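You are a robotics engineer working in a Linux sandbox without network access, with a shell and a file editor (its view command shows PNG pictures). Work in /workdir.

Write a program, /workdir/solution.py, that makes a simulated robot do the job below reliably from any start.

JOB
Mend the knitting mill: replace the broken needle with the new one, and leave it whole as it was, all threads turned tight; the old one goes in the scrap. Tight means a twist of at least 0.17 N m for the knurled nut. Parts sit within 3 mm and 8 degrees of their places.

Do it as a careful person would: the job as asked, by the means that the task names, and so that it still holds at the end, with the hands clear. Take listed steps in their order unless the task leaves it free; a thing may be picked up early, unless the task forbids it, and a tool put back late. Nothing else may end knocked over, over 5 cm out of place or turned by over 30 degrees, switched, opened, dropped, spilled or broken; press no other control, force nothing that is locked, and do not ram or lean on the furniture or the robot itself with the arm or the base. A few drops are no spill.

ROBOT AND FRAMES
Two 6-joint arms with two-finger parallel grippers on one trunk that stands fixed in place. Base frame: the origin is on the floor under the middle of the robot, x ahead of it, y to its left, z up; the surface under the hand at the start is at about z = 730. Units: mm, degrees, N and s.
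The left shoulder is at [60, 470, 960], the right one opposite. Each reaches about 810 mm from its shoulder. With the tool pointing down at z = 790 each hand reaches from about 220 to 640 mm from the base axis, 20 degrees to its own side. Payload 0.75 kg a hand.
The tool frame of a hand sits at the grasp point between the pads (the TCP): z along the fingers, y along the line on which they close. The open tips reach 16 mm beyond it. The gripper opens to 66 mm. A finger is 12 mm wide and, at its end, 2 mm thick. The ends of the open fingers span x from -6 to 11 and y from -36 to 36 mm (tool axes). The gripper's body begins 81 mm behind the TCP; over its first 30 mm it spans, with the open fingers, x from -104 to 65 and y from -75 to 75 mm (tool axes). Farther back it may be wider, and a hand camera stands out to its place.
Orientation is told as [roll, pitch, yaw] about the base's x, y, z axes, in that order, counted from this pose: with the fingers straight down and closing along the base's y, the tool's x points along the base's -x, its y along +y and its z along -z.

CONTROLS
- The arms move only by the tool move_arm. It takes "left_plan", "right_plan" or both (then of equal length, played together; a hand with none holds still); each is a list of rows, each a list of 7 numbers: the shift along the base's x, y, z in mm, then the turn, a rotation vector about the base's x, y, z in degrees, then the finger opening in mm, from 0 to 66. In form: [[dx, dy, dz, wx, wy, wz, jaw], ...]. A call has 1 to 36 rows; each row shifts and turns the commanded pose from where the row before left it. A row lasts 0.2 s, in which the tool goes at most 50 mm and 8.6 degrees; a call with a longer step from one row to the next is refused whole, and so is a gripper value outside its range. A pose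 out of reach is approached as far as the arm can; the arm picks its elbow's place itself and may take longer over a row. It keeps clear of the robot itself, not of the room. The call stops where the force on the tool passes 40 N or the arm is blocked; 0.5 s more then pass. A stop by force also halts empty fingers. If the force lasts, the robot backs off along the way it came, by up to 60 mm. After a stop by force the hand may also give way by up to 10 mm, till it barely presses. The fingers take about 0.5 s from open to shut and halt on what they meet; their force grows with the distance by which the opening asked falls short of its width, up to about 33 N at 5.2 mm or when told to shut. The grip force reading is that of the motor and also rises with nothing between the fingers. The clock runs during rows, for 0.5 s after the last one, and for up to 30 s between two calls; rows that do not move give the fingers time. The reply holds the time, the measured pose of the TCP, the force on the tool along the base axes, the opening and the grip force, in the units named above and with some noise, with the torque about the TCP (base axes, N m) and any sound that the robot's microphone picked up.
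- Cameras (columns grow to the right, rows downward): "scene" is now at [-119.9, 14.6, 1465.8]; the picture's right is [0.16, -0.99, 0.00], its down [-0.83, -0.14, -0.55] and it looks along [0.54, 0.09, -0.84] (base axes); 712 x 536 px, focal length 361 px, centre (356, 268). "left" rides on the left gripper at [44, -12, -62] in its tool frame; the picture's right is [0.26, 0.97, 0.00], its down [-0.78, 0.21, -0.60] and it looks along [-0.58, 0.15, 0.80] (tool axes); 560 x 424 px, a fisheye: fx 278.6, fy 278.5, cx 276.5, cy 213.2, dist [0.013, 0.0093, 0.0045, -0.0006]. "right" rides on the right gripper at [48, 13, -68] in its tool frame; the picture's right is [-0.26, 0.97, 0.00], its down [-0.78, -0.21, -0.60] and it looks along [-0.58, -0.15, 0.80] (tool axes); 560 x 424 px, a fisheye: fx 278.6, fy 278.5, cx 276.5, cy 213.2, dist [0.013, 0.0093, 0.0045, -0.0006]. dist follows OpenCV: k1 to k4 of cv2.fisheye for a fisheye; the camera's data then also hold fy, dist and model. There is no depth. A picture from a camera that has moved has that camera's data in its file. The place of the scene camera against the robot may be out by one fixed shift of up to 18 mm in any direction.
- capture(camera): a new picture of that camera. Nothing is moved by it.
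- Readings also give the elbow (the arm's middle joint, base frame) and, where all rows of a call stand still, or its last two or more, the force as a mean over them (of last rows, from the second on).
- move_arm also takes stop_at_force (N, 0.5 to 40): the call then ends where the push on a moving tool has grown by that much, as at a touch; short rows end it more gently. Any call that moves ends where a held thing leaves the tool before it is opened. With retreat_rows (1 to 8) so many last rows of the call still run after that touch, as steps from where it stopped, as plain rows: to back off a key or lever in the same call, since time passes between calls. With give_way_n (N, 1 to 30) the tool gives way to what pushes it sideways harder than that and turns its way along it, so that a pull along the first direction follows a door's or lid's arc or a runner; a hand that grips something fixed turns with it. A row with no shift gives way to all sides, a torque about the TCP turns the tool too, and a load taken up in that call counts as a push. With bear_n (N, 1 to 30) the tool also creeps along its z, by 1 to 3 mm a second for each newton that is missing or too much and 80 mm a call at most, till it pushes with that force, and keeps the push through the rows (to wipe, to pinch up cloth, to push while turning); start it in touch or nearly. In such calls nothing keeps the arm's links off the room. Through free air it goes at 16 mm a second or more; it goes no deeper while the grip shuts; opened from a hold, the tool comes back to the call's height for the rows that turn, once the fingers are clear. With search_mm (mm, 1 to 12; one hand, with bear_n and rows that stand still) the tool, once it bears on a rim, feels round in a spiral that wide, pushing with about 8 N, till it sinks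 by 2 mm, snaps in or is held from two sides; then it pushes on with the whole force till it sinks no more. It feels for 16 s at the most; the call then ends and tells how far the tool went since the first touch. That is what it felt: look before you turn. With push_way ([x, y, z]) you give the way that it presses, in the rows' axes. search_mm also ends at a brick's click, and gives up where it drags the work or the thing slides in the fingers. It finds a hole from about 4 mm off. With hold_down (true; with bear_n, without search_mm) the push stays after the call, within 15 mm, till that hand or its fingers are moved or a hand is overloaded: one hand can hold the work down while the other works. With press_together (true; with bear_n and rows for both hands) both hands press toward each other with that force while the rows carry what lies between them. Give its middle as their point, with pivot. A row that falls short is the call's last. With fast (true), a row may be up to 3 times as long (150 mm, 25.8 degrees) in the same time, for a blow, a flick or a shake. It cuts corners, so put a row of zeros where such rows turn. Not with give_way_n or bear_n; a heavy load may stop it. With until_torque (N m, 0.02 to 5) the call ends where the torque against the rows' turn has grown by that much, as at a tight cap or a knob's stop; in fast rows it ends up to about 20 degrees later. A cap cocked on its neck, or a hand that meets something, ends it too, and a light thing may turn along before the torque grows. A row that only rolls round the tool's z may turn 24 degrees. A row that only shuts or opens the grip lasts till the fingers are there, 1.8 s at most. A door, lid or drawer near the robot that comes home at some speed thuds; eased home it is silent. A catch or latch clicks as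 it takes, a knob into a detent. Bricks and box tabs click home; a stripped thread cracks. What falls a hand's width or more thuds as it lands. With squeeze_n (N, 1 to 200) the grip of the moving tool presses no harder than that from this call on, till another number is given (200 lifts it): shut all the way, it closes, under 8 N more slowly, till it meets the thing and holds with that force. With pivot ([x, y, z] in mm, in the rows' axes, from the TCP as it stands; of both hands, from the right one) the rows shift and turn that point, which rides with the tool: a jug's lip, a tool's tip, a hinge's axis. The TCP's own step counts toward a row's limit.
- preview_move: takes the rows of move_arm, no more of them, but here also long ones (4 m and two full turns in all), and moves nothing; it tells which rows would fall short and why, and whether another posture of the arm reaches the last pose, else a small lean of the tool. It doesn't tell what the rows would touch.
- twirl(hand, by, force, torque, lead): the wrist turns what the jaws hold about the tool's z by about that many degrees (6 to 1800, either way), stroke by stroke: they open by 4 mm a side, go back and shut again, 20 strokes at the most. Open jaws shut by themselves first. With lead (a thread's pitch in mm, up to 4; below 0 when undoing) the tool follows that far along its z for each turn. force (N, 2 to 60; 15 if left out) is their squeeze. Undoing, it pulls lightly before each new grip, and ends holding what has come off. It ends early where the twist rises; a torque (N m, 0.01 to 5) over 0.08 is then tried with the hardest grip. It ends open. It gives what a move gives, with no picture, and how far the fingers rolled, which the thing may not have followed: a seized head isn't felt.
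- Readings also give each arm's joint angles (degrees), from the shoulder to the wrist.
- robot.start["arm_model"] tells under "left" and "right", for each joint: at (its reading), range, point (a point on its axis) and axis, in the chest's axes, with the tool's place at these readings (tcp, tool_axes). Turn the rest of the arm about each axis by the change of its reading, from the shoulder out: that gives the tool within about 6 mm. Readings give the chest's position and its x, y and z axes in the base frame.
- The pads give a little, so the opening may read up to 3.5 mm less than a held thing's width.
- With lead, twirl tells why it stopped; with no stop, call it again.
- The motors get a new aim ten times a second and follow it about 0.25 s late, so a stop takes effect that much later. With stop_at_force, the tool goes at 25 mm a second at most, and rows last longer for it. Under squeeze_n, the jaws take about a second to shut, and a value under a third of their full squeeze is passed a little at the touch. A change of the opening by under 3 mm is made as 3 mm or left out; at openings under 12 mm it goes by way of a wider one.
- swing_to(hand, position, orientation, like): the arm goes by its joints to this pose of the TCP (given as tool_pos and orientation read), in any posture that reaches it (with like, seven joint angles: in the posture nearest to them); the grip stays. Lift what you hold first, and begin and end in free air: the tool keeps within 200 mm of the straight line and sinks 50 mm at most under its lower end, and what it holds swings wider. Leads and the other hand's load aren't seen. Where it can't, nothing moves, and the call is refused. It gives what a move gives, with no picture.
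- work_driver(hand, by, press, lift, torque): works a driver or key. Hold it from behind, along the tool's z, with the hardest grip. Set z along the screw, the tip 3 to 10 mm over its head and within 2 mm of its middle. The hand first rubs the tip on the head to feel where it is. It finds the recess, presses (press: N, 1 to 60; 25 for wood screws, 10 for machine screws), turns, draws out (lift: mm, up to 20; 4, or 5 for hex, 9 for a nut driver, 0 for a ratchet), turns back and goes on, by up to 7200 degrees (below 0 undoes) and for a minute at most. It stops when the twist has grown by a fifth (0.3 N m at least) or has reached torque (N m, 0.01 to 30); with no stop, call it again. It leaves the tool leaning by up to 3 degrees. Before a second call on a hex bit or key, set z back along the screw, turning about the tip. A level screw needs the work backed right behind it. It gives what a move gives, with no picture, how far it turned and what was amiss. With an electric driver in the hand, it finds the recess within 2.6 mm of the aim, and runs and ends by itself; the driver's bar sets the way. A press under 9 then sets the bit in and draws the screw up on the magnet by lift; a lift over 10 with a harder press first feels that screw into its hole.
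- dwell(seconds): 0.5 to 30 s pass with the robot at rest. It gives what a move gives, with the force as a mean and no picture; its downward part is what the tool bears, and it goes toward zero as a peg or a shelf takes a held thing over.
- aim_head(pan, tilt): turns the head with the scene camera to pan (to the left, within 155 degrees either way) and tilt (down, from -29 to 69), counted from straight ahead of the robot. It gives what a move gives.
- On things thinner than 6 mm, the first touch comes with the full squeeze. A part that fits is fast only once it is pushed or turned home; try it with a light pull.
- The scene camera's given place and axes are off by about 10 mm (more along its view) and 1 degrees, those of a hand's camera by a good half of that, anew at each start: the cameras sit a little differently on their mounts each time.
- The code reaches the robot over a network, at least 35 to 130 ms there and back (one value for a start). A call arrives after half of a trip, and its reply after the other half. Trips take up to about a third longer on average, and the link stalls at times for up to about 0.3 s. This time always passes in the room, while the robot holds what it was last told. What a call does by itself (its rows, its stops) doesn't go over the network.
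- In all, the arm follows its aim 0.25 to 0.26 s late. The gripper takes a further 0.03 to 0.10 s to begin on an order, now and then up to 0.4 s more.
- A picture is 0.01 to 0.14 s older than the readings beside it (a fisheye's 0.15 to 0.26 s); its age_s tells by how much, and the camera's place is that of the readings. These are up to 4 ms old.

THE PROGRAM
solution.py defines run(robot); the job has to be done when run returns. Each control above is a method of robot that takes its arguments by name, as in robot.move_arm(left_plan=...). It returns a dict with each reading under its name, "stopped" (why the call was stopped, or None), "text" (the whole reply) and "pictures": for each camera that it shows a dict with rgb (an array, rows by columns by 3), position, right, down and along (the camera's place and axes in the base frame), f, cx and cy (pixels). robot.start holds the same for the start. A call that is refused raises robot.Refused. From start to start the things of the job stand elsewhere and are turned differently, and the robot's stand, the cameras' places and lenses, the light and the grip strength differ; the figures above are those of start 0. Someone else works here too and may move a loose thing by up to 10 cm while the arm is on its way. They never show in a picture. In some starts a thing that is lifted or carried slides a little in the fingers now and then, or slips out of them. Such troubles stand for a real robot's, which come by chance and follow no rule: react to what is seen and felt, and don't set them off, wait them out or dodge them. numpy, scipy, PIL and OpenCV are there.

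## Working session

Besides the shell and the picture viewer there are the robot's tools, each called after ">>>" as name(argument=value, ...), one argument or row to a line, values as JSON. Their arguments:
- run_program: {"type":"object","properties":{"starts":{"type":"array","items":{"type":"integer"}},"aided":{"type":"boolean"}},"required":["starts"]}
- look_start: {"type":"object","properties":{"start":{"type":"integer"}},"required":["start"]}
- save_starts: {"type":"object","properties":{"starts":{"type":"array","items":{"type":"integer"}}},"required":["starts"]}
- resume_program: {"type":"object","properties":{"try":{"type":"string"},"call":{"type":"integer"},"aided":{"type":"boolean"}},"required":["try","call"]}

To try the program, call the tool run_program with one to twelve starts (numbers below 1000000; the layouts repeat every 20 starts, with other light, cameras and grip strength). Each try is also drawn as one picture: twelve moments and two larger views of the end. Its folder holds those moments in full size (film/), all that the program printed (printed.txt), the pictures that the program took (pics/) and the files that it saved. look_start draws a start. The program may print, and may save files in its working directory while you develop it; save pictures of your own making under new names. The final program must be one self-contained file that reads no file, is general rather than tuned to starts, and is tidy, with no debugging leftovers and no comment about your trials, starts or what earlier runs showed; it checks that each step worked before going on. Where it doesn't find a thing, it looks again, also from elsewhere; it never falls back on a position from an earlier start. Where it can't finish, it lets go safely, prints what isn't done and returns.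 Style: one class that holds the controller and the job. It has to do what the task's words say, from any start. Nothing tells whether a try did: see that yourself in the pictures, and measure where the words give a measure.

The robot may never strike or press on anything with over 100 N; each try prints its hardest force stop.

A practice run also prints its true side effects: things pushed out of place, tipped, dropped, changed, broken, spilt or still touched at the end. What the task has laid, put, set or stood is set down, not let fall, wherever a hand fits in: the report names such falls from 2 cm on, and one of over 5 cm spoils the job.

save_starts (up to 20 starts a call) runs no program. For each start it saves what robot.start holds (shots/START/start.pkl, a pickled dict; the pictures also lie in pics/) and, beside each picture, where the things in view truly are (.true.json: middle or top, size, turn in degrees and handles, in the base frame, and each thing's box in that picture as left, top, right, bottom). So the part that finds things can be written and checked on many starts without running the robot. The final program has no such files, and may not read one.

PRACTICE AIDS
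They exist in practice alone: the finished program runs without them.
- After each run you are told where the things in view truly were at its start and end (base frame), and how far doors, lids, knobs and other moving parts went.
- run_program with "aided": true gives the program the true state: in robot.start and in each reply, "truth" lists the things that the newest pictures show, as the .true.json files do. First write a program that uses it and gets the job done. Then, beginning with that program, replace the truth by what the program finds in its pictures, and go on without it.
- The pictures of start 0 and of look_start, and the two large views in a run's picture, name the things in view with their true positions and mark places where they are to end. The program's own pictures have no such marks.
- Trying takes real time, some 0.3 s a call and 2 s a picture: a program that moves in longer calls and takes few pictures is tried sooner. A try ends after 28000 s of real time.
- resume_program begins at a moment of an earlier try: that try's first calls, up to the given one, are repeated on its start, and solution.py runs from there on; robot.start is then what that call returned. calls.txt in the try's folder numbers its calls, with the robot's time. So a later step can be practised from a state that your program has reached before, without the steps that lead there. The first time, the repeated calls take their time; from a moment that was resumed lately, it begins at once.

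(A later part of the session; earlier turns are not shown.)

```bash
cd /workdir; cat src/g_job.py; cat dev/wrap.py; cat dev/full.py; cat dev/build.py
```

```text
    # Finding

    def overview(self, pan):
        if abs(self.reply["head pan, tilt"][0] - pan) + abs(self.reply["head pan, tilt"][1] - 54) > 2:
            self.reply = self.robot.aim_head(pan=pan, tilt=54)
            self.reply = self.robot.dwell(seconds=0.5)
        if self.latest is None or self.latest[0] != self.reply["t"]:
            self.latest = self.reply["t"], self.capture("scene")
        return self.latest[1]

    def find(self, name):
        """Look for a large thing with the head, first where it was, then all over the table."""
        headings = list(heading(self.where(name)) + np.arange(-60, 61, 30)) if self.known(name) and name == "mill" else ()
        for pan in (0, 20, -20):
            if self.known(name) and self.sight(self.overview(pan), name) or self.spot(self.overview(pan), name, headings):
                return
        raise Trouble(f"the {name} isn't to be seen")

    def map_table(self):
        """Note where the head sees the bare table or things that it knows, and where the sheet stands behind them."""
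        shot = self.overview(0)
        cells = np.stack(np.meshgrid(*[edges[1:] - CELL / 2 for edges in GRID], TABLE_Z, indexing="ij"), -1)[:, :, 0]
        C = put(inv(self.viewpoint(shot)), cells)
        colour = cast(self.split(shot, None)[1], unit(C.reshape(-1, 3)))[1].reshape(C.shape[:2])
        green = sample(colour_map(shot, GREEN, 1.5), project(shot.lens, C)) > 0.4
        self.table = ndimage.binary_closing(green | (colour != GREEN) & (colour != FINGER), iterations=3)
        ends = np.where(self.table, cells[..., 0], 0).max(0)
        self.sheet = np.where(ndimage.minimum_filter1d(ends, 21) > 450, ends, 800)

    def orange_slots(self, shot):
        stems = np.array([put(slot_pose(k), [(-2, 0, z) for z in range(48, 72, 3)]) for k in range(12)])
        C = put(self.seen_from(shot, "mill"), stems)
        image = ndimage.maximum_filter(colour_map(shot, ORANGE, 0.5), 3)
        return (sample(image, project(shot.lens, C)) * in_view(shot, C)).mean(1)

    def middle(self, name):
        return put(self.where(name), corners_of(self.things[name].shape).mean(0))

    def inspect(self, point, away):
        """Take a close picture of a place with the nearer hand."""
        hand = min(HANDS, key=lambda h: norm(point - SHOULDER[h]) + 999 * len(self.parts_on(h)))
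        self.withdraw(partner(hand))
        self.arms[hand].jaw = 60.0
        self.face(hand, point, away, 30)
        return self.capture(hand)

    def lose(self, name):
        self.things[name].last = self.middle(name) if self.known(name) else self.things[name].last
        self.things[name].parent = self.things[name].T = None

    def in_tray(self, shot):
        floor = put(self.seen_from(shot, "tray"), np.mgrid[-56:57, -37:38, 6:7].reshape(3, -1).T)
        orange = sample(colour_map(shot, ORANGE, 0.5), project(shot.lens, floor)[None])[0] * in_view(shot, floor)
        return (orange > 0.6).sum() > 60

    def locate(self, name):
        """Look for a part with the hands: in its seats, round its last place, and then farther and farther off."""
        thing = self.things[name]
        seats = ([(thing.parent, thing.T)] if thing.parent and self.known(name) else []) + thing.seats[:-3:-1]
        self.lose(name)
        for parent, T in seats:
            self.settle(name, parent, T, [1, 1, 4, 2, 2, 2])
            shot = self.inspect(self.middle(name), 70)
            if self.sight(shot, parent) and self.sight(shot, name):
                return
            thing.parent = thing.T = None
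        if name == "old needle" and self.in_tray(self.inspect(self.middle("tray"), 90)):
            thing.parent = "tray"
            return
        places = sorted(product((300, 450), range(-360, 361, 180)), key=lambda xy: norm(xy - thing.last[:2]))
        for xy in [thing.last[:2]] + places:
            if self.spot(self.inspect(np.r_[xy, TABLE_Z], 170), name) and self.spot(self.inspect(self.middle(name), 70), name):
                return
        raise Trouble(f"the {name} isn't to be found")

    def recover(self, name):
        """Get the hands clear after a mishap, and find out how things stand now."""
        for hand in sorted(HANDS, key=lambda h: not self.parts_on(h)):
            self.get_clear(hand)
        if self.slot is not None:
            for large in ("mill", "tray", "stand"):
                self.find(large)
            if self.things[name].parent in HANDS:
                self.loosen(name, 8, 5)
            else:
                self.locate(name)

    # The job

    def survey(self, name):
        """Find the things and the broken needle, and learn how the arms and their cameras truly stand."""
        for hand in HANDS:
            self.sight(self.capture(hand), hand)
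        for hand in HANDS:
            self.withdraw(hand)
        for part, T in HOME.items():
            self.settle(part, "mill", T)
        self.settle("new needle", "stand", IN_STAND)
        for large in ("mill", "tray", "stand"):
            self.find(large)
        votes = np.zeros(12)
        for hand in HANDS:
            for swing, opening in ((-35, 24), (45, 50)):
                self.arms[hand].jaw = float(opening)
                self.face(hand, put(self.where("mill"), (0, 0, 100)), 140, swing)
                shot = self.capture(hand)
                self.sight(shot, hand)
                if self.sight(shot, "mill"):
                    votes += self.orange_slots(shot)
            self.withdraw(hand)
        if votes.max() < 0.5:
            raise Trouble(f"the {name} isn't to be seen")
        self.map_table()
        self.slot = slot_pose(votes.argmax())
        self.things["mill"].shape = mill_shape(votes.argmax())
        self.settle(name, "mill", self.slot)

    def turn_guide_aside(self, name):
        """Pull the yarn guide, with the other hand on the mill, and park it in its socket, turned away from the ring."""
        seats = [HOME[name] @ turn("z", a) for a in (90, -90)]
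        if self.things[name].parent == "mill" and abs(heading(self.things[name].T)) < 45:
            way, P = self.with_helper(name, self.holds(name, "mill", seats, 12))
            helper, lever = partner(way.hand), (78 + put(P, (0, 0, 16))[0]) / 176
            self.touch(helper, P)
            self.press(helper, HOLDS[0])
            self.grip(way.hand, name, way.G)
            for push in HOLDS:
                if push > HOLDS[0]:
                    self.press(helper, push)
                if self.lift(way.hand, name, way.G, 5 + push * lever):
                    break
            else:
                raise Trouble("the guide won't come")
            self.lift_off(helper)
        way = self.fetch(name, "mill", seats)
        self.seat(way.hand, name, way.goal, 2)

    def undo_nut(self, name):
        thing = self.things[name]
        if thing.parent == "mill":
            hand = self.over_nut(name)
            for _ in range(12):
                self.regrip(hand, name, STROKE)
                self.turn_nut(hand, name, -STROKE)
                if self.nut_height(name) > THREAD - 0.1:
                    G = flat(0, 0, 0, heading(inv(self.where(name)) @ self.where(hand) @ DOWN)) @ thing.grasps[0]
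                    if self.lift(hand, name, G, 2):
                        break
            else:
                raise Trouble(f"the {name} won't come off")
        if thing.parent in HANDS:
            self.park(name)

    def take_ring_off(self, name):
        if self.things[name].parent:
            self.park(name)

    def scrap_needle(self, name):
        """Lower the broken needle into the tray, as flat as the hand allows, and let go."""
        thing = self.things[name]
        if thing.parent == "tray":
            return
        way = self.fetch(name, "tray", [flat(0, 0, 3, end + yaw) @ T for T, _ in thing.lays
                                        for end in (0, 180) for yaw in range(-60, 61, 20)])
        hand = way.hand
        self.travel(hand, raised(self.where("tray") @ way.goal @ inv(thing.T), 50))
        self.look(hand, "tray", name)
        P = self.where("tray") @ way.goal
        self.line(hand, raised(P @ inv(thing.T), 8))
        self.sink(hand, name, P, -2, 0)
        self.let_go(hand, name, "tray", way.goal)
        self.lose(name)
        if not self.in_tray(self.capture(hand)):
            raise Trouble(f"the {name} isn't in the tray")
        thing.parent = "tray"

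    def fit_needle(self, name):
        thing = self.things[name]
        if thing.parent == "stand":
            shot, fits = self.inspect(self.middle(name), 80), []
            for yaw in (0, 180):
                thing.T = IN_STAND @ turn("z", yaw)
                fits.append((self.measure(shot, "stand", *self.expected(shot, "stand")).share, yaw))
            thing.T = IN_STAND @ turn("z", max(fits)[1])
            if not self.sight(shot, "stand"):
                raise Trouble("the stand isn't where it was")
        self.seat(self.fetch(name, "mill", [self.slot]).hand, name, self.slot)

    def fit_ring(self, name):
        way = self.fetch(name, "mill", [HOME[name], HOME[name] @ turn("z", 180)])
        self.seat(way.hand, name, way.goal)

    def do_up_nut(self, name):
        """Start a nut on its stud, run it down and turn it tight."""
        if self.things[name].parent == "mill":
            self.settle(name, "mill", raised(HOME[name], np.clip(self.nut_height(name) - 1, 0, THREAD)))
            hand = self.over_nut(name)
        else:
            way = self.fetch(name, "mill", [HOME[name] @ turn("z", a) for a in range(0, 360, 30)])
            hand = way.hand
            self.enter(hand, name, way.goal)
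            self.settle(name, "mill", raised(HOME[name], THREAD))
            self.turn_nut(hand, name, STROKE)
        for _ in range(10):
            self.regrip(hand, name, -STROKE)
            if self.tighten(hand, name):
                break
        else:
            raise Trouble(f"the {name} won't get tight")
        self.let_go(hand, name, "mill", HOME[name], [0.3, 0.3, 3, 0.5, 0.5, 0])
        self.look(hand, "mill", name)
        if self.nut_height(name) > 2.5:
            raise Trouble(f"the {name} isn't down")
        self.settle(name, "mill", HOME[name])

    def fit_guide(self, name):
        self.seat(self.fetch(name, "mill", [HOME[name]]).hand, name, HOME[name], 2)

    def press_guide(self, name):
        """Press the yarn guide home with the fingertips."""
        top = put(HOME[name], (0, 0, 62))
        ways = [(self.ease(hand, T, 40), hand, T) for hand in HANDS for T in self.presses(hand, top)[:1]]
        if not ways:
            raise Trouble("no hand can press the guide")
        _, hand, T = max(ways, key=lambda way: way[0])
        self.touch(hand, inv(self.where("mill")) @ T)
        for push in (8, 14, 20, 25, 30):
            self.press(hand, push)
            if "click" in self.reply["text"]:
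                break
        self.lift_off(hand)
        self.doubt("thing", name, [0.5, 0.5, 2, 0.5, 0.5, 0.5])
        shot = self.inspect(self.middle(name), 70)
        if not (self.sight(shot, "mill") and self.sight(shot, name)) or norm(gap(HOME[name], self.things[name].T)[:3]) > 2:
            raise Trouble("the guide isn't home")

    def attempt(self, step, name):
        """Do a step, and after a mishap look again and try once more."""
        for tries in range(5):
            try:
                if tries:
                    self.recover(name)
                step(name)
                return True
            except (Trouble, self.robot.Refused) as trouble:
                print(f"{step.__name__}: {trouble}")
        return False

    def leave(self, hand):
        """Set down what a hand still holds, and take it away."""
        self.get_clear(hand)
        for name in self.parts_on(hand):
            self.park(name)
        self.withdraw(hand)

    def work(self):
        steps = [(self.survey, "old needle"), (self.turn_guide_aside, "guide"), *[(self.undo_nut, nut) for nut in NUTS],
                 (self.take_ring_off, "ring"), (self.scrap_needle, "old needle"), (self.fit_needle, "new needle"),
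                 (self.fit_ring, "ring"), *[(self.do_up_nut, nut) for nut in NUTS], (self.fit_guide, "guide"),
                 (self.press_guide, "guide")]
        while steps and self.attempt(*steps[0]):
            steps.pop(0)
        for hand in HANDS:
            try:
                self.leave(hand)
            except (Trouble, self.robot.Refused) as trouble:
                print(f"leave: {trouble}")
        for step, name in steps:
            print(f"Not done: {step.__name__.replace('_', ' ')} ({name})")
        if not steps:
            print("The mill is mended.")


def run(robot):
    Mender(robot).work()


import pickle as _pk, time as _tm, traceback as _tb, copy as _cp
np.set_printoptions(precision=2, suppress=True, linewidth=200)
class Proxy:
    def __init__(s, robot):
        s.r, s.start, s.Refused, s.n, s.calls = robot, robot.start, robot.Refused, 0, []
        s.truth = robot.start.get('truth')
    def __getattr__(s, name):
        def call(**kw):
            r = getattr(s.r, name)(**kw); s.n += 1
            if r.get('truth'): s.truth = r['truth']
            s.calls.append((s.n, name, kw, {k: v for k, v in r.items() if k != 'pictures'}))
            if r.get('stopped') or any(w in r.get('text', '') for w in ('sound', 'click', 'thud', 'heard', 'out of reach')):
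                note('  !', name, [l for l in r['text'].split('\n') if not l.startswith(('left_', 'right_', 'chest', 'head', 'left joints', 'right joints'))])
            return r
        return call
_RESUME = []; _SKIP = []; _LOG = []; _T0 = _tm.time(); _P = [None]
def note(*a):
    _LOG.append('%3d %4.0f ' % (_P[0].n if _P[0] else 0, _tm.time() - _T0) + ' '.join(str(x) for x in a))
class Dev(Mender):
    def __init__(s, robot):
        _P[0] = Proxy(robot); s.shots = []; s.marks = []; s.moves = []
        if _RESUME:
            import base64, zlib
            s.robot = _P[0]; s.robot.n = _RESUME[0]; s.things = make_things(); s.latest = None
            s.restore(_pk.loads(zlib.decompress(base64.b64decode(_RESUME[1]))))
        else: super().__init__(_P[0])
    def state(s):
        d = {k: v for k, v in s.__dict__.items() if k not in ('robot', 'shots', 'marks', 'moves', 'latest')}
        d['reply'] = {k: v for k, v in s.reply.items() if k not in ('pictures', 'arm_model')}
        d['things'] = {n: Record(parent=t.parent, T=t.T, seats=t.seats, last=t.last) for n, t in s.things.items()}
        return _cp.deepcopy(d)
    def restore(s, d):
        d = _cp.deepcopy(d)
        for n, t in d.pop('things').items(): s.things[n].__dict__.update(t.__dict__)
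        s.__dict__.update(d)
        if 'sheet' not in d: s.sheet = np.full(len(GRID[1]) - 1, 600.0); s.table = np.pad(s.table, ((0, 20), (0, 0))) if s.table is not None else None
        if s.slot is not None: s.things['mill'].shape = mill_shape(round(heading(s.slot) / 30) % 12)
    def mark(s, tag):
        s.marks.append((tag, s.robot.n, s.state())); note('== mark', tag, 't', s.reply['t'])
    def develop(s, camera, picture):
        p = dict(picture); p['rgb'] = cv2.imencode('.png', picture['rgb'])[1]
        s.shots.append(dict(camera=camera, picture=p, before=s.state(), n=s.robot.n, truth=s.robot.truth, fits=[]))
        shot = super().develop(camera, picture); shot.index = len(s.shots) - 1
        return shot
    def measure(s, shot, name, *a, **k):
        f = super().measure(shot, name, *a, **k); s.lastfit = (round(f.share, 2), round(float(f.score), 2))
        s.shots[shot.index]['fits'].append((name, f.T, f.share)); return f
    def sight(s, shot, name, *a, **k):
        T0 = s.seen_from(shot, name); r = super().sight(shot, name, *a, **k)
        note("pic", shot.index, shot.camera, name, bool(r), *s.lastfit, untwist(inv(T0) @ s.seen_from(shot, name)).round(1)); s.shots[shot.index]['after'] = s.state(); return r
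    def spot(s, shot, name, *a, **k):
        r = super().spot(shot, name, *a, **k)
        note('pic', shot.index, shot.camera, 'spot', name, r, untwist(s.where(name)).round(0) if r else ''); s.shots[shot.index]['after'] = s.state(); return r
    def follow(s, hand, path, *a, **k):
        q0 = s.joints(hand); sag = s.arms[hand].lags.copy(); r = super().follow(hand, path, *a, **k)
        s.moves.append(dict(n=s.robot.n, hand=hand, q0=q0, want=path[-1] - s.arms[hand].offset, q=s.joints(hand), cmd=inverse(hand, s.arms[hand].command), sag=sag, way=s.arms[hand].way.copy(), rows=len(path), a=a, k=k))
        return r
    def line(s, hand, T, *a, **k):
        import sys; fr = sys._getframe(1); r = super().line(hand, T, *a, **k); who = fr.f_code.co_name
        if who == 'sink': note('  sink', k['push'], untwist(inv(fr.f_locals['P']) @ s.where(fr.f_locals['name'])).round(1), s.reply[hand + '_contact_force'])
        if who in ('press', 'touch') and k.get('push') is not None: note('  press', hand, k['push'], put(inv(s.where('mill')) @ s.where(hand), (3.5, 0, 16)).round(1), s.reply[hand + '_contact_force'])
        if who == 'draw': note('  draw', k['push'], gap(fr.f_locals['P'], s.where(fr.f_locals['name'])).round(1), s.reply[hand + '_contact_force'], s.opening(hand))
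        return r
    def sink(s, hand, name, P, *a, **k):
        note('sink', name, a, untwist(inv(P) @ s.where(name)).round(1)); return super().sink(hand, name, P, *a, **k)
    def grip(s, hand, name, G):
        note('grip', hand, name, untwist(G @ DOWN).round(0), inverse(hand, s.where(name) @ G).round(0)); return super().grip(hand, name, G)
    def reach(s, hand, T, tol, point=np.eye(4), **k):
        import sys; who = sys._getframe(1).f_code.co_name; n = s.robot.n; a = gap(T @ point, s.where(hand) @ point).round(1); r = super().reach(hand, T, tol, point, **k)
        if who == 'rise' or not r: note('  reach', who, r, s.robot.n - n, a[:3], gap(T @ point, s.where(hand) @ point).round(1))
        return r
    def hand_over(s, name, way):
        note('hand_over', name, way.hand, untwist(way.meeting).round(0)); s.mark('hand_over'); return super().hand_over(name, way)
    def show(s, hand, tag='', T=None):
        r = s.reply
        note(tag, hand, untwist(inv(s.where('mill')) @ s.where(hand) @ DOWN).round(1) if T is None else gap(T, s.where(hand)).round(1), 'F', r[hand + '_contact_force'], 'o', r[hand + '_opening'], r[hand + '_finger_force'], 'e', inverse(hand, s.arms[hand].command) - s.joints(hand))
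    def true(s, *names):
        for t in s.robot.truth or []:
            if any(n in t['name'] for n in names): note('    true', t['name'], t['centre'], t['yaw'], t['tilt'], t['foot_top_z'])
    def attempt(s, step, name):
        if _SKIP and (step.__name__ + ' ' + name) in _SKIP: return True
        def wrapped(n):
            try: step(n)
            except Exception as e:
                note('TROUBLE', repr(e), [f.name for f in _tb.extract_tb(e.__traceback__)][1:]); s.mark('trouble'); raise
        wrapped.__name__ = step.__name__
        r = super().attempt(wrapped, name); s.true(*(['mill', 'nut'] if 'nut' in name else ['guide'] if name == 'guide' else ['@'])); s.mark(step.__name__ + ' ' + name); s.save(); return r
    def recover(s, name):
        try: super().recover(name)
        except Exception as e:
            note('RECOVER TROUBLE', repr(e), [f.name for f in _tb.extract_tb(e.__traceback__)][1:]); raise
        s.mark('recovered')
    def roll(s, hand, angle, **k):
        r = super().roll(hand, angle, **k)
        if s.arms[hand].jaw == 0:
            item = '%.0f:%.2f' % (s.joints(hand)[5], s.reply[hand + '_moment'][2])
            if ' roll ' in _LOG[-1]: _LOG[-1] += ' ' + item
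            else: note('  roll', 'at', (inv(s.where('mill')) @ s.where(hand))[:3, 3].round(1), s.opening(hand), item)
        return r
    def save(s):
        _pk.dump(dict(shots=s.shots, marks=s.marks, moves=s.moves, calls=s.robot.calls, end=s.state(), skip=list(_SKIP)), open('log.pkl', 'wb'))
        open('notes.txt', 'w').write('\n'.join(_LOG) + '\n')
def run(robot):
    m = Dev(robot)
    try: script(m)
    except Exception: note(_tb.format_exc()); print(_tb.format_exc()[-500:])
    finally: m.save()
def script(m): m.work()
# build.py script [run mark [k]]
import sys,glob,pickle,base64,zlib,ast
src=''.join(open(f).read() for f in sorted(glob.glob('/workdir/src/[a-z]_*.py')))+open('/workdir/dev/wrap.py').read()+open(sys.argv[1]).read()
if len(sys.argv)>2:
    f=sorted(glob.glob(f'/workdir/runs/{sys.argv[2]}*/log.pkl'))[0]
    log=pickle.load(open(f,'rb')); ms=[x for x in log['marks'] if x[0]==sys.argv[3] or str(x[1])==sys.argv[3]]
    tag,n,st=ms[int(sys.argv[4]) if len(sys.argv)>4 else 0]
    src+='\n_RESUME[:]=[%d,%r]\n'%(n,base64.b64encode(zlib.compress(pickle.dumps(st))).decode())
    src+='_SKIP[:]=%r\n'%([x[0] for x in log['marks'] if x[1]<=n]+log.get('skip',[]))
    print('resume',f.split('/')[-2],'call',n)
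ast.parse(src); open('/workdir/solution.py','w').write(src)
```

```bash
cd /workdir; ls runs | tail -14; for s in 1 2 3 4 8; do echo "--- $s"; grep -n -A22 "mark fit_guide" runs/030_start$s/notes.txt | cut -c1-260; done
```

```text
029_start2
029_start5
030_start1
030_start10
030_start12
030_start13
030_start17
030_start19
030_start2
030_start3
030_start4
030_start5
030_start7
030_start8
--- 1
271:556 1505 == mark fit_guide guide t 941.7
272-558 1508 pic 80 left mill True 0.76 0.8 [-0.2  0.3 -0.2  0.1 -0.  -0.1]
273-562 1513   press left 0 [ 99.7  -0.8 128.8] [3.8, -4.6, 8.5]
274-563 1516   ! move_arm ['t: 951.8', 'heard: snap']
275-563 1516   press left 8 [100.2   0.3 126.6] [15.5, -16.6, 25.9]
276-564 1519   ! move_arm ['t: 952.8', 'stops so far: 1, the hardest at 40 N', 'stopped in row 3 (left hand): the force on the tool passed its limit at 40 N (the readings are from after the stop); the commanded pose is now the measured one']
277-564 1519   press left 14 [100.    1.1 127.1] [-1.5, 2.8, 2.9]
278-565 1522   ! move_arm ['t: 954.0', 'stops so far: 2, the hardest at 45 N', 'stopped in row 3 (left hand): the force on the tool passed its limit at 45 N (the readings are from after the stop); the commanded pose is now the measured one']
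279-565 1522   press left 20 [ 99.3   1.6 127.6] [-5.1, 6.2, -1.6]
280-566 1526   ! move_arm ['t: 955.2', 'stops so far: 3, the hardest at 45 N', 'stopped in row 4 (left hand): the force on the tool passed its limit at 44 N (the readings are from after the stop); the commanded pose is now the measured one']
281-566 1526   press left 25 [ 96.2   4.2 127.7] [-6.1, 6.4, -1.4]
282-567 1529   ! move_arm ['t: 956.4', 'stops so far: 4, the hardest at 47 N', 'stopped in row 4 (left hand): the force on the tool passed its limit at 47 N (the readings are from after the stop); the commanded pose is now the measured one']
283-567 1529   press left 30 [ 89.   10.  124.7] [-6.2, 7.6, -2.2]
284-572 1538 pic 81 left mill True 0.83 0.85 [-0.1  0.6  0.5 -0.1 -0.1  0.1]
285-572 1538 pic 81 left guide True 1.0 0.89 [-0.   0.1 -1.6  0.1 -0.1 -0.2]
286-572 1538     true yarn guide [416.0, 30.0, 825.0] -99.0 0 [794.0, 856.0]
287-572 1538 == mark press_guide guide t 967.4
--- 2
234:460 1405 == mark fit_guide guide t 820.8
235-462 1408 pic 76 right mill True 0.9 0.94 [-0.  -0.1 -0.  -0.  -0.   0. ]
236-464 1411   press right 0 [100.5   1.6 126.7] [8.6, 13.9, 13.4]
237-465 1414   press right 8 [101.9   1.2 125.6] [8.1, 12.6, 23.7]
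238-466 1418   ! move_arm ['t: 828.2', 'stops so far: 1, the hardest at 40 N', 'stopped in row 3 (right hand): the force on the tool passed its limit at 40 N (the readings are from after the stop); the commanded pose is now the measured one']
239-466 1418   press right 14 [102.9   1.4 127. ] [-4.4, -7.6, 2.9]
240-467 1422   ! move_arm ['t: 829.4', 'stops so far: 2, the hardest at 44 N', 'stopped in row 4 (right hand): the force on the tool passed its limit at 44 N (the readings are from after the stop); the commanded pose is now the measured one']
241-467 1422   press right 20 [101.3   2.  127.5] [-1.0, 0.1, 6.1]
242-468 1427   ! move_arm ['t: 831.0', 'stops so far: 3, the hardest at 48 N', 'stopped in row 4 (right hand): the force on the tool passed its limit at 48 N (the readings are from after the stop); the commanded pose is now the measured one']
243-468 1427   press right 25 [ 97.4   0.6 128.1] [-1.8, -3.6, 0.9]
244-469 1431   ! move_arm ['t: 832.2', 'stops so far: 4, the hardest at 49 N', 'stopped in row 3 (right hand): the force on the tool passed its limit at 49 N (the readings are from after the stop); the commanded pose is now the measured one']
245-469 1431   press right 30 [ 95.7   0.8 127.7] [1.1, 2.9, 2.7]
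246-474 1443 pic 77 right mill True 0.83 0.81 [-0.5  0.3 -0.1 -0.   0.   0. ]
247-474 1443 pic 77 right guide True 0.93 0.93 [-0.1 -0.1  0.6 -0.3 -0.2 -0.2]
248-474 1443     true yarn guide [339.0, -31.0, 826.0] -45.0 0 [795.0, 857.0]
249-474 1443 == mark press_guide guide t 843.8
--- 3
238:495 1539 == mark fit_guide guide t 865.9
239-497 1544 pic 76 left mill True 0.8 0.75 [ 0.3 -1.   0.6 -0.2 -0.   0.1]
240-499 1547   press left 0 [ 98.4  -1.3 128.1] [5.1, -6.6, 10.6]
241-500 1551   ! move_arm ['t: 876.4', 'heard: snap']
242-500 1551   press left 8 [102.6  -0.3 125. ] [13.2, -14.8, 24.9]
243-501 1554   press left 14 [113.7   0.4 120.3] [17.5, -13.3, 29.6]
244-502 1558   ! move_arm ['t: 878.5', 'stops so far: 1, the hardest at 40 N', 'stopped in row 3 (left hand): the force on the tool passed its limit at 40 N (the readings are from after the stop); the commanded pose is now the measured one']
245-502 1558   press left 20 [129.2   6.1 115.1] [-6.0, 10.7, 2.8]
246-503 1565   press left 25 [118.8  40.2  50.3] [3.9, -3.0, 5.8]
247-504 1572   press left 30 [107.7  73.5   2.1] [11.0, -12.3, 20.3]
248-509 1591 pic 77 left mill False 0.09 0.03 [-0.  0. -0. -0. -0.  0.]
249-509 1591 TROUBLE Trouble("the guide isn't home") ['press_guide']
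250-509 1591 == mark trouble t 894.1
251-511 1596 pic 78 scene mill False 0.15 0.07 [ 0. -0. -0. -0. -0.  0.]
252-511 1597 pic 78 scene spot mill True [ 286. -114.  730.   -0.   -0.   75.]
253-511 1597 pic 78 scene tray True 0.77 0.89 [ 2.1 -0.2 -0.2  0.  -0.   0.5]
254-511 1597 pic 78 scene stand True 0.87 1.04 [-0.4 -0.3  0.  -0.   0.   0. ]
255-513 1602 pic 79 right mill True 0.78 0.79 [ 0.4 -1.4 -0.6 -0.  -0.   0.6]
256-513 1602 pic 79 right guide True 0.78 0.9 [ 0.3  0.3 -1.7 -0.4  0.3  0.6]
257-513 1602 == mark recovered t 906.1
258-516 1612 pic 80 left mill True 0.74 0.68 [ 1.2  0.5 -1.5  0.1 -0.2 -0. ]
259-519 1616   press left 0 [ 99.   -1.1 127.6] [6.5, -11.3, 12.9]
260-520 1620   press left 8 [106.9  -1.7 123.8] [3.9, -5.2, 27.3]
--- 4
245:485 1457 == mark fit_guide guide t 854.1
246-487 1460 pic 77 right mill True 0.89 0.85 [-0.2 -0.3 -0.1 -0.   0.  -0. ]
247-489 1463   press right 0 [ 98.    0.2 126.9] [4.3, 5.6, 9.1]
248-490 1466   press right 8 [ 97.6  -0.1 125.6] [11.9, 10.7, 25.3]
249-491 1469   ! move_arm ['t: 861.5', 'heard: snap', 'stops so far: 1, the hardest at 40 N', 'stopped in row 3 (right hand): the force on the tool passed its limit at 40 N (the readings are from after the stop); the commanded pose is now the measured one']
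250-491 1469   press right 14 [ 98.   -0.2 126. ] [0.7, -0.9, 0.1]
251-492 1472   ! move_arm ['t: 862.7', 'stops so far: 2, the hardest at 44 N', 'stopped in row 4 (right hand): the force on the tool passed its limit at 44 N (the readings are from after the stop); the commanded pose is now the measured one']
252-492 1472   press right 20 [ 97.8  -0.4 125.8] [0.1, -1.3, 0.5]
253-493 1475   ! move_arm ['t: 863.8', 'stops so far: 3, the hardest at 54 N', 'stopped in row 3 (right hand): the force on the tool passed its limit at 54 N (the readings are from after the stop); the commanded pose is now the measured one']
254-493 1475   press right 25 [ 97.8  -0.3 125.9] [-6.1, -5.4, -2.0]
255-494 1478   ! move_arm ['t: 865.0', 'stops so far: 4, the hardest at 54 N', 'stopped in row 4 (right hand): the force on the tool passed its limit at 52 N (the readings are from after the stop); the commanded pose is now the measured one']
256-494 1478   press right 30 [ 97.7  -0.5 126.1] [-1.5, -2.7, -0.4]
257-499 1487 pic 78 right mill True 0.87 0.84 [-0.  -0.2 -0.2 -0.   0.1  0.1]
258-499 1487 pic 78 right guide True 0.89 1.01 [-0.1  0.1 -0.2  0.  -0.  -0. ]
259-499 1487     true yarn guide [388.0, -122.0, 825.0] -63.0 0 [794.0, 856.0]
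260-499 1487 == mark press_guide guide t 875.0
--- 8
271:511 1562 == mark fit_guide guide t 939.2
272-513 1566 pic 83 left mill True 0.81 0.77 [ 0.3 -0.1 -0.   0.  -0.  -0.1]
273-516 1570   press left 0 [ 97.6  -1.2 129.7] [6.4, -6.0, 13.9]
274-517 1573   ! move_arm ['t: 949.8', 'heard: snap']
275-517 1573   press left 8 [ 99.6   0.9 127.5] [14.4, -13.3, 25.9]
276-518 1577   ! move_arm ['t: 950.8', 'stops so far: 1, the hardest at 40 N', 'stopped in row 3 (left hand): the force on the tool passed its limit at 40 N (the readings are from after the stop); the commanded pose is now the measured one']
277-518 1577   press left 14 [ 99.6   1.3 127.9] [-8.0, 8.7, 2.1]
278-519 1580   ! move_arm ['t: 952.0', 'stops so far: 2, the hardest at 44 N', 'stopped in row 3 (left hand): the force on the tool passed its limit at 44 N (the readings are from after the stop); the commanded pose is now the measured one']
279-519 1580   press left 20 [ 99.1   3.5 128.4] [-5.4, 5.7, 0.7]
280-520 1584   ! move_arm ['t: 953.3', 'stops so far: 3, the hardest at 44 N', 'stopped in row 4 (left hand): the force on the tool passed its limit at 42 N (the readings are from after the stop); the commanded pose is now the measured one']
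281-520 1584   press left 25 [100.9   7.  128.6] [-5.4, 6.9, -0.2]
282-521 1588   ! move_arm ['t: 954.5', 'stops so far: 4, the hardest at 45 N', 'stopped in row 3 (left hand): the force on the tool passed its limit at 45 N (the readings are from after the stop); the commanded pose is now the measured one']
283-521 1588   press left 30 [ 99.8  14.6 126. ] [-5.5, 6.1, 2.0]
284-526 1599 pic 84 left mill True 0.9 0.87 [ 4.9 -4.8 -0.1  0.1  0.   6.4]
285-526 1599 pic 84 left guide True 0.91 1.05 [ 0.  -0.  -0.3  0.1 -0.1 -0.1]
286-526 1599     true yarn guide [402.0, 38.0, 825.0] -64.0 0 [794.0, 856.0]
287-526 1599 == mark press_guide guide t 966.8
```

```bash
cd /workdir; cat src/c_vis.py; cat dev/mock.py; cat dev/ed.py
```

```text
# Pictures

def tones(rgb):
    """Brightness, redness and blueness, all logarithmic."""
    x = np.log(np.asarray(rgb, np.float32) + 20)
    return np.stack([x.mean(-1), x[..., 0] - x[..., 1], x[..., 2] - x[..., 1]], -1)


TABLE_RGB = np.array([75, 104, 86])
TONE = np.float32([(4.66, -.26, -.16), (5.2, .25, .07), (4.4, .33, .26), (4.75, -.62, -.06), (4.95, -.05, -.15),
                   (5.2, -.05, -.09), (4.7, .14, -.56), (4.35, -.07, -.03), (5, .09, -.35), (4.48, .59, -.14),
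                   (5.2, -.08, -.05), (4.15, -.05, -.06)])
SPREAD = np.float32([(.6, .11, .08), (.6, .12, .07), (.55, .16, .14), (.55, .19, .08), (.7, .07, .07), (.5, .07, .07),
                     (.55, .09, .19), (.45, .07, .07), (.5, .08, .12), (.5, .2, .09), (.7, .08, .08), (.5, .07, .07)])


def likeness(tone, colour):
    return (1 + (((tone - TONE[colour]) / SPREAD[colour]) ** 2).sum(-1) / 6) ** -3


def project(lens, P):
    if "dist" in lens:
        r = np.maximum(norm(P[..., :2]), 1e-6)
        a = np.arctan2(r, P[..., 2])
        scale = a * np.polyval([*lens["dist"][::-1], 1], a * a) / r
    else:
        scale = 1 / np.maximum(P[..., 2], 1e-6)
    return P[..., :2] * scale[..., None] * [lens["f"], lens.get("fy", lens["f"])] + [lens["cx"], lens["cy"]]


def rays_through(lens, pixels):
    xy = (pixels - [lens["cx"], lens["cy"]]) / [lens["f"], lens.get("fy", lens["f"])]
    if "dist" not in lens:
        return unit(np.c_[xy, np.ones(len(xy))])
    a = r = norm(xy)
    for _ in range(5):
        a = r / np.polyval([*lens["dist"][::-1], 1], a * a)
    return np.c_[unit(xy) * np.sin(a)[:, None], np.cos(a)]


def in_view(shot, P):
    size = np.array(shot.rgb.shape[1::-1])
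    off = np.abs(project(shot.lens, P) - size / 2)
    return (P[..., 2] > 5) & (off < size / 2 - 5).all(-1) & (norm(off) < (300 if "dist" in shot.lens else np.inf))


def sample(image, pixels):
    return cv2.remap(image, np.float32(pixels), None, cv2.INTER_LINEAR, borderMode=cv2.BORDER_REPLICATE)


def colour_map(shot, colour, blur):
    """How well each pixel matches a colour, compared with the colour that suits it best."""
    if shot.likeness is None:
        tone = tones(cv2.GaussianBlur(shot.rgb, (0, 0), 0.8))
        every = np.array([likeness(tone, c) for c in range(len(TONE))])
        shot.likeness = every / (every.max(0) + 0.05)
    return cv2.GaussianBlur(shot.likeness[colour], (0, 0), blur)


def outline(shot, own, T, others, spacing=4.0):
    """Samples of the visible edges of a thing at pose T: its points, their pixels, normals and side colours."""
    lens, eye, lines = shot.lens, inv(T)[:3, 3], []
    for solids, inner in own:
        for s in solids:
            lines.append(put(inner, s.lines))
            if s.planes is None and len(s.lines):
                v = (put(inv(inner), eye) - s.centre)[:2]
                a = np.arctan2(v[1], v[0]) + np.array([-1, 1]) * np.arccos(min(1, s.r1 / norm(v)))
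                sides = s.centre[:2] + s.r1 * np.c_[np.cos(a), np.sin(a)]
                lines.append(put(inner, [[(*xy, s.z0), (*xy, s.z1)] for xy in sides]))
    lines = np.concatenate(lines)
    P, tangent = along(lines, norm(lines[:, 1] - lines[:, 0]) / norm(lines.mean(1) - eye) * lens["f"] / spacing)
    C = put(T, P)
    far, pixels = norm(C), project(lens, C)
    tangent = project(lens, put(T, P + 0.2 * tangent)) - pixels
    keep = in_view(shot, C) & (norm(tangent) * far / lens["f"] > 0.05)
    P, far, pixels, normal = P[keep], far[keep], pixels[keep], unit(tangent[keep])[:, ::-1] * [-1, 1]
    probes = pixels + np.array([-1.3, -0.08, 0.08, 1.3])[:, None, None] * normal
    scene = [(solids, T @ inner) for solids, inner in own] + others
    depth, colour, facing, owner = [x.reshape(4, len(P), *x.shape[1:])
                                    for x in cast(scene, rays_through(lens, probes.reshape(-1, 2)))]
    slack = 0.6 + 0.004 * far
    seen = ((np.abs(depth[1:3] - far) < slack) & (owner[1:3] < len(own))).any(0) & (depth[1:3].min(0) > far - slack)
    seen &= (colour[0] == colour[1]) & (colour[2] == colour[3])
    seen &= (colour[1] != colour[2]) | ((facing[1] * facing[2]).sum(1) < 0.7)
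    seen &= ~np.isin(colour[1:3], (BLACK, FINGER)).all(0)
    return Record(points=P[seen], pixels=pixels[seen], normal=normal[seen], a=colour[1, seen], b=colour[2, seen])


def match(shot, edge, reach):
    """Offset along each sample's normal to the likeliest edge in the picture, and a weight for it."""
    t = np.arange(-reach - 2, reach + 2.01, 0.5)
    line = edge.pixels[:, None] + t[:, None] * edge.normal[:, None]
    profile = np.mean([sample(shot.rgb, line + k * edge.normal[:, None, ::-1] * [1, -1]) for k in (-1.2, 0, 1.2)], 0)
    tone, a, b = tones(profile), edge.a[:, None], edge.b[:, None]
    before, after = tone[:, :-8], tone[:, 8:]
    slope = norm(profile[:, 6:-2] + profile[:, 5:-3] - profile[:, 3:-5] - profile[:, 2:-6])
    like = np.maximum(likeness(before, a), 0.15 * (a == GREEN)) * np.maximum(likeness(after, b), 0.15 * (b == GREEN))
    right_way = (a == b) | (((after - before) * (TONE[b] - TONE[a]) * [1, 6, 6]).sum(-1) > 0)
    peak = slope >= ndimage.maximum_filter1d(slope, 3, mode="constant", cval=np.inf)
    faint = 6 + 0.22 * np.exp((before + after)[..., 0] / 2)
    score = peak * right_way * np.sqrt(like) * slope ** 2 / (slope ** 2 + faint ** 2)
    t, i = t[4:-4], np.arange(len(line))
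    k = (score * np.exp(-0.5 * (t / reach) ** 2)).argmax(1).clip(1, len(t) - 2)
    lo, mid, hi = slope[i, k - 1], slope[i, k], slope[i, k + 1]
    offset = t[k] + 0.5 * np.clip(0.5 * (lo - hi) / np.minimum(lo - 2 * mid + hi, -1e-6), -1, 1)
    return offset, np.clip(2.5 * score[i, k], 0, 1) * (score[i, k] > 0.05) * np.where(edge.a == edge.b, 0.4, 1)


def refine(shot, own, T, others, prior, cov, reaches=(7, 4, 2.5, 2.5)):
    """Fit a thing's pose to the edges; share tells what part of its outline the picture confirms."""
    stiff = np.linalg.inv(cov)
    for reach in reaches:
        edge = outline(shot, own, T, others, 4.0 if reach > 3 else 3.0)
        border = edge.a != edge.b
        if border.sum() < 8:
            return Record(T=T, share=0.0, score=0.0)
        offset, weight = match(shot, edge, reach)
        goal = edge.pixels + offset[:, None] * edge.normal
        for scale in (0.6, 0.4, 0.3, 0.3):
            pixels = project(shot.lens, put(T, edge.points))
            J = np.array([((project(shot.lens, put(T @ D, edge.points)) - pixels) * edge.normal).sum(1)
                          for D in twist(1e-3 * np.eye(6))]).T / 1e-3
            rest = ((goal - pixels) * edge.normal).sum(1)
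            w = weight / (1 + (rest / (scale * reach)) ** 2) ** 2 / (0.4 * reach) ** 2
            info, pull = J.T @ (J * w[:, None]), J.T @ (w * rest)
            step = np.linalg.solve(info + stiff, pull - stiff @ untwist(inv(prior) @ T))
            T = T @ twist(step)
    good = (weight > 0.2) & (np.abs(rest) < 0.8 + 0.2 * shot.lens["f"] / norm(put(T, edge.points)))
    return Record(T=T, share=good[border].mean(), score=rate(shot, edge, T[None], 1.5)[0], info=info,
                  pull=pull - info @ step, points=edge.points[border], good=good[border])


def rate(shot, edge, poses, width):
    """How well the colours on both sides of the edge samples agree with each of the poses; rare colours count more."""
    i = np.flatnonzero(edge.a != edge.b)
    pair = np.minimum(edge.a[i], edge.b[i]) * len(TONE) + np.maximum(edge.a[i], edge.b[i])
    i = i[np.argsort(pair, kind="stable")]
    ends = np.cumsum(np.bincount(pair)[np.sort(pair)] ** -0.5)
    i = i[np.searchsorted(ends, np.linspace(0, ends[-1], min(2 * len(i), 180)))]
    a, b, score = edge.a[i], edge.b[i], np.zeros(len(poses))
    pixels = project(shot.lens, edge.points[i] @ poses[:, :3, :3].transpose(0, 2, 1) + poses[:, None, :3, 3])
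    for colour in set(a) | set(b):
        if (colour, width) not in shot.maps:
            shot.maps[colour, width] = colour_map(shot, colour, 0.6 * width)
        image, k = shot.maps[colour, width], (a == colour) | (b == colour)
        side = np.where(a[k] == colour, -width, width)[:, None] * edge.normal[i[k]]
        contrast = sample(image, pixels[:, k] + side) - sample(image, pixels[:, k] - side)
        score += contrast.sum(1) * (0.4 if colour == GREEN else 1)
    return score / len(i)


def search(shot, own, T, others, cov, rng):
    """Narrow a cloud of poses round T down to the one whose outline suits the colours best."""
    edge = outline(shot, own, T, others)
    if (edge.a != edge.b).sum() < 8:
        return T
    cloud = rng.multivariate_normal(np.zeros(6), cov, 2500)
    best = T
    for width in (5, 4, 3, 2, 2):
        order = np.argsort(-rate(shot, edge, T @ twist(cloud), width))
        best, elite = T @ twist(cloud[order[0]]), cloud[order[:25]]
        scatter = rng.multivariate_normal(np.zeros(6), 0.6 * np.cov(elite.T) + 0.01 * cov, 700)
        cloud = np.r_[elite, elite[rng.integers(0, 10, 700)] + scatter]
    return best


import sys; sys.path.insert(0,'dev')
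from tools import *
import tools, sol
class Fake:
    class Refused(Exception): pass
    def __init__(s):
        s.start=_ST=tools._ST; s.r={k:v for k,v in _ST.items() if k!='pictures'}; s.n=0
        s.cmd={h:pose(s.r[h+'_tool_pos'],Rotation.from_euler('xyz',s.r[h+'_orientation'],degrees=True).as_matrix())@DOWN for h in HANDS}; s.way={h:np.zeros(6) for h in HANDS}; s.q={h:inverse(h,s.cmd[h]) for h in HANDS}
    def out(s,h=None):
        s.r=dict(s.r); s.r['t']+=1; s.r['stopped']=None; s.r['text']=''; s.n+=1
        if h:
            a=inverse(h,s.cmd[h]); L=lags(a); s.q[h]=np.clip(s.q[h],a-L[1],a-L[0]); T=forward(h,s.q[h])
            s.r[h+'_tool_pos']=T[:3,3]; s.r[h+'_orientation']=Rotation.from_matrix((T@DOWN)[:3,:3]).as_euler('xyz',degrees=True)
        return s.r
    def move_arm(s,**k):
        h='left' if 'left_plan' in k else 'right'; rows=np.array(k[h+'_plan']); assert 1<=len(rows)<=36
        for r in rows:
            assert norm(r[:3])<=50 and norm(r[3:6])<=24 and 0<=r[6]<=66; s.cmd[h]=moved(s.cmd[h],r[:6]); s.out(h); s.n-=1
        r=s.out(h); r[h+'_opening']=rows[-1][6]; return r
    def swing_to(s,hand,position,orientation,like):
        s.cmd[hand]=pose(position,Rotation.from_euler('xyz',orientation,degrees=True).as_matrix())@DOWN; return s.out(hand)
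    def aim_head(s,pan,tilt): r=s.out(); r['head pan, tilt']=[pan,tilt]; return r
    def dwell(s,seconds): return s.out()
    def capture(s,camera): s.n+=1; return dict(pictures={camera:tools._ST['pictures'][camera]})
def mock(L,fail=()):
    truth=layout2(L); fail=list(fail)
    class M(Dev):
        def develop(s,camera,picture): return Record(camera=camera,lens=picture,given=s.given(picture),rgb=np.float32(picture['rgb']),likeness=None,maps={})
        def sight(s,shot,name):
            if fail and fail[0][0]==name and s.robot.n>=fail[0][1]: fail.pop(0); return False
            return True
        def measure(s,*a): return Record(share=1)
        def spot(s,shot,name,headings=()):
            if name in ('mill','tray','stand'): s.settle(name,None,truth.things[name].T,np.ones(6))
            else: s.settle(name,None,flat(*s.things[name].last[:2],730,s.rng.uniform(0,360) if len(s.things[name].rests)>1 else 0)@s.things[name].rests[s.rng.integers(len(s.things[name].rests))],np.ones(6))
            return True
        def orange_slots(s,shot): return np.eye(12)[5]
        def map_table(s): s.table=truth.table
        def in_tray(s,shot): return True
        def holding(s,hand,name):
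            if fail and fail[0][0]=='drop '+name and s.robot.n>=fail[0][1] and s.things[name].parent==hand:
                fail[0]=('gone',0); s.things[name].seats=[]; return False
            if fail and fail[0][0]=='gone': fail.pop(0); s.things[name].seats=[]; return False
            return True
        def tighten(s,hand,name):
            s.reply[hand+'_moment']=[0,0,0.4*(s.nut_height(name)<1)]; return super().tighten(hand,name)
        def save(s): pass
    m=M(Fake()); tools._LOG.clear(); t0=time.time(); m.work(); print('layout',L,'calls',m.robot.n,'cpu',round(time.time()-t0)); return m
if __name__=='__main__':
    for a in sys.argv[1:]:
        a=eval(a); a=a if isinstance(a,tuple) else (a,)
        mock(a[0],a[1:]); print('\n'.join(l[:200] for l in tools._LOG if 'TROUBLE' in l))
def sub(f,*pairs):
    s=open('/workdir/src/'+f).read()
    for a,b in zip(pairs[::2],pairs[1::2]):
        assert s.count(a)==1,(f,a,s.count(a)); s=s.replace(a,b)
    open('/workdir/src/'+f,'w').write(s)
def between(f,a,b,new):
    s=open('/workdir/src/'+f).read(); i=s.index(a); j=s.index(b,i+1) if b else len(s); open('/workdir/src/'+f,'w').write(s[:i]+new+s[j:])
```

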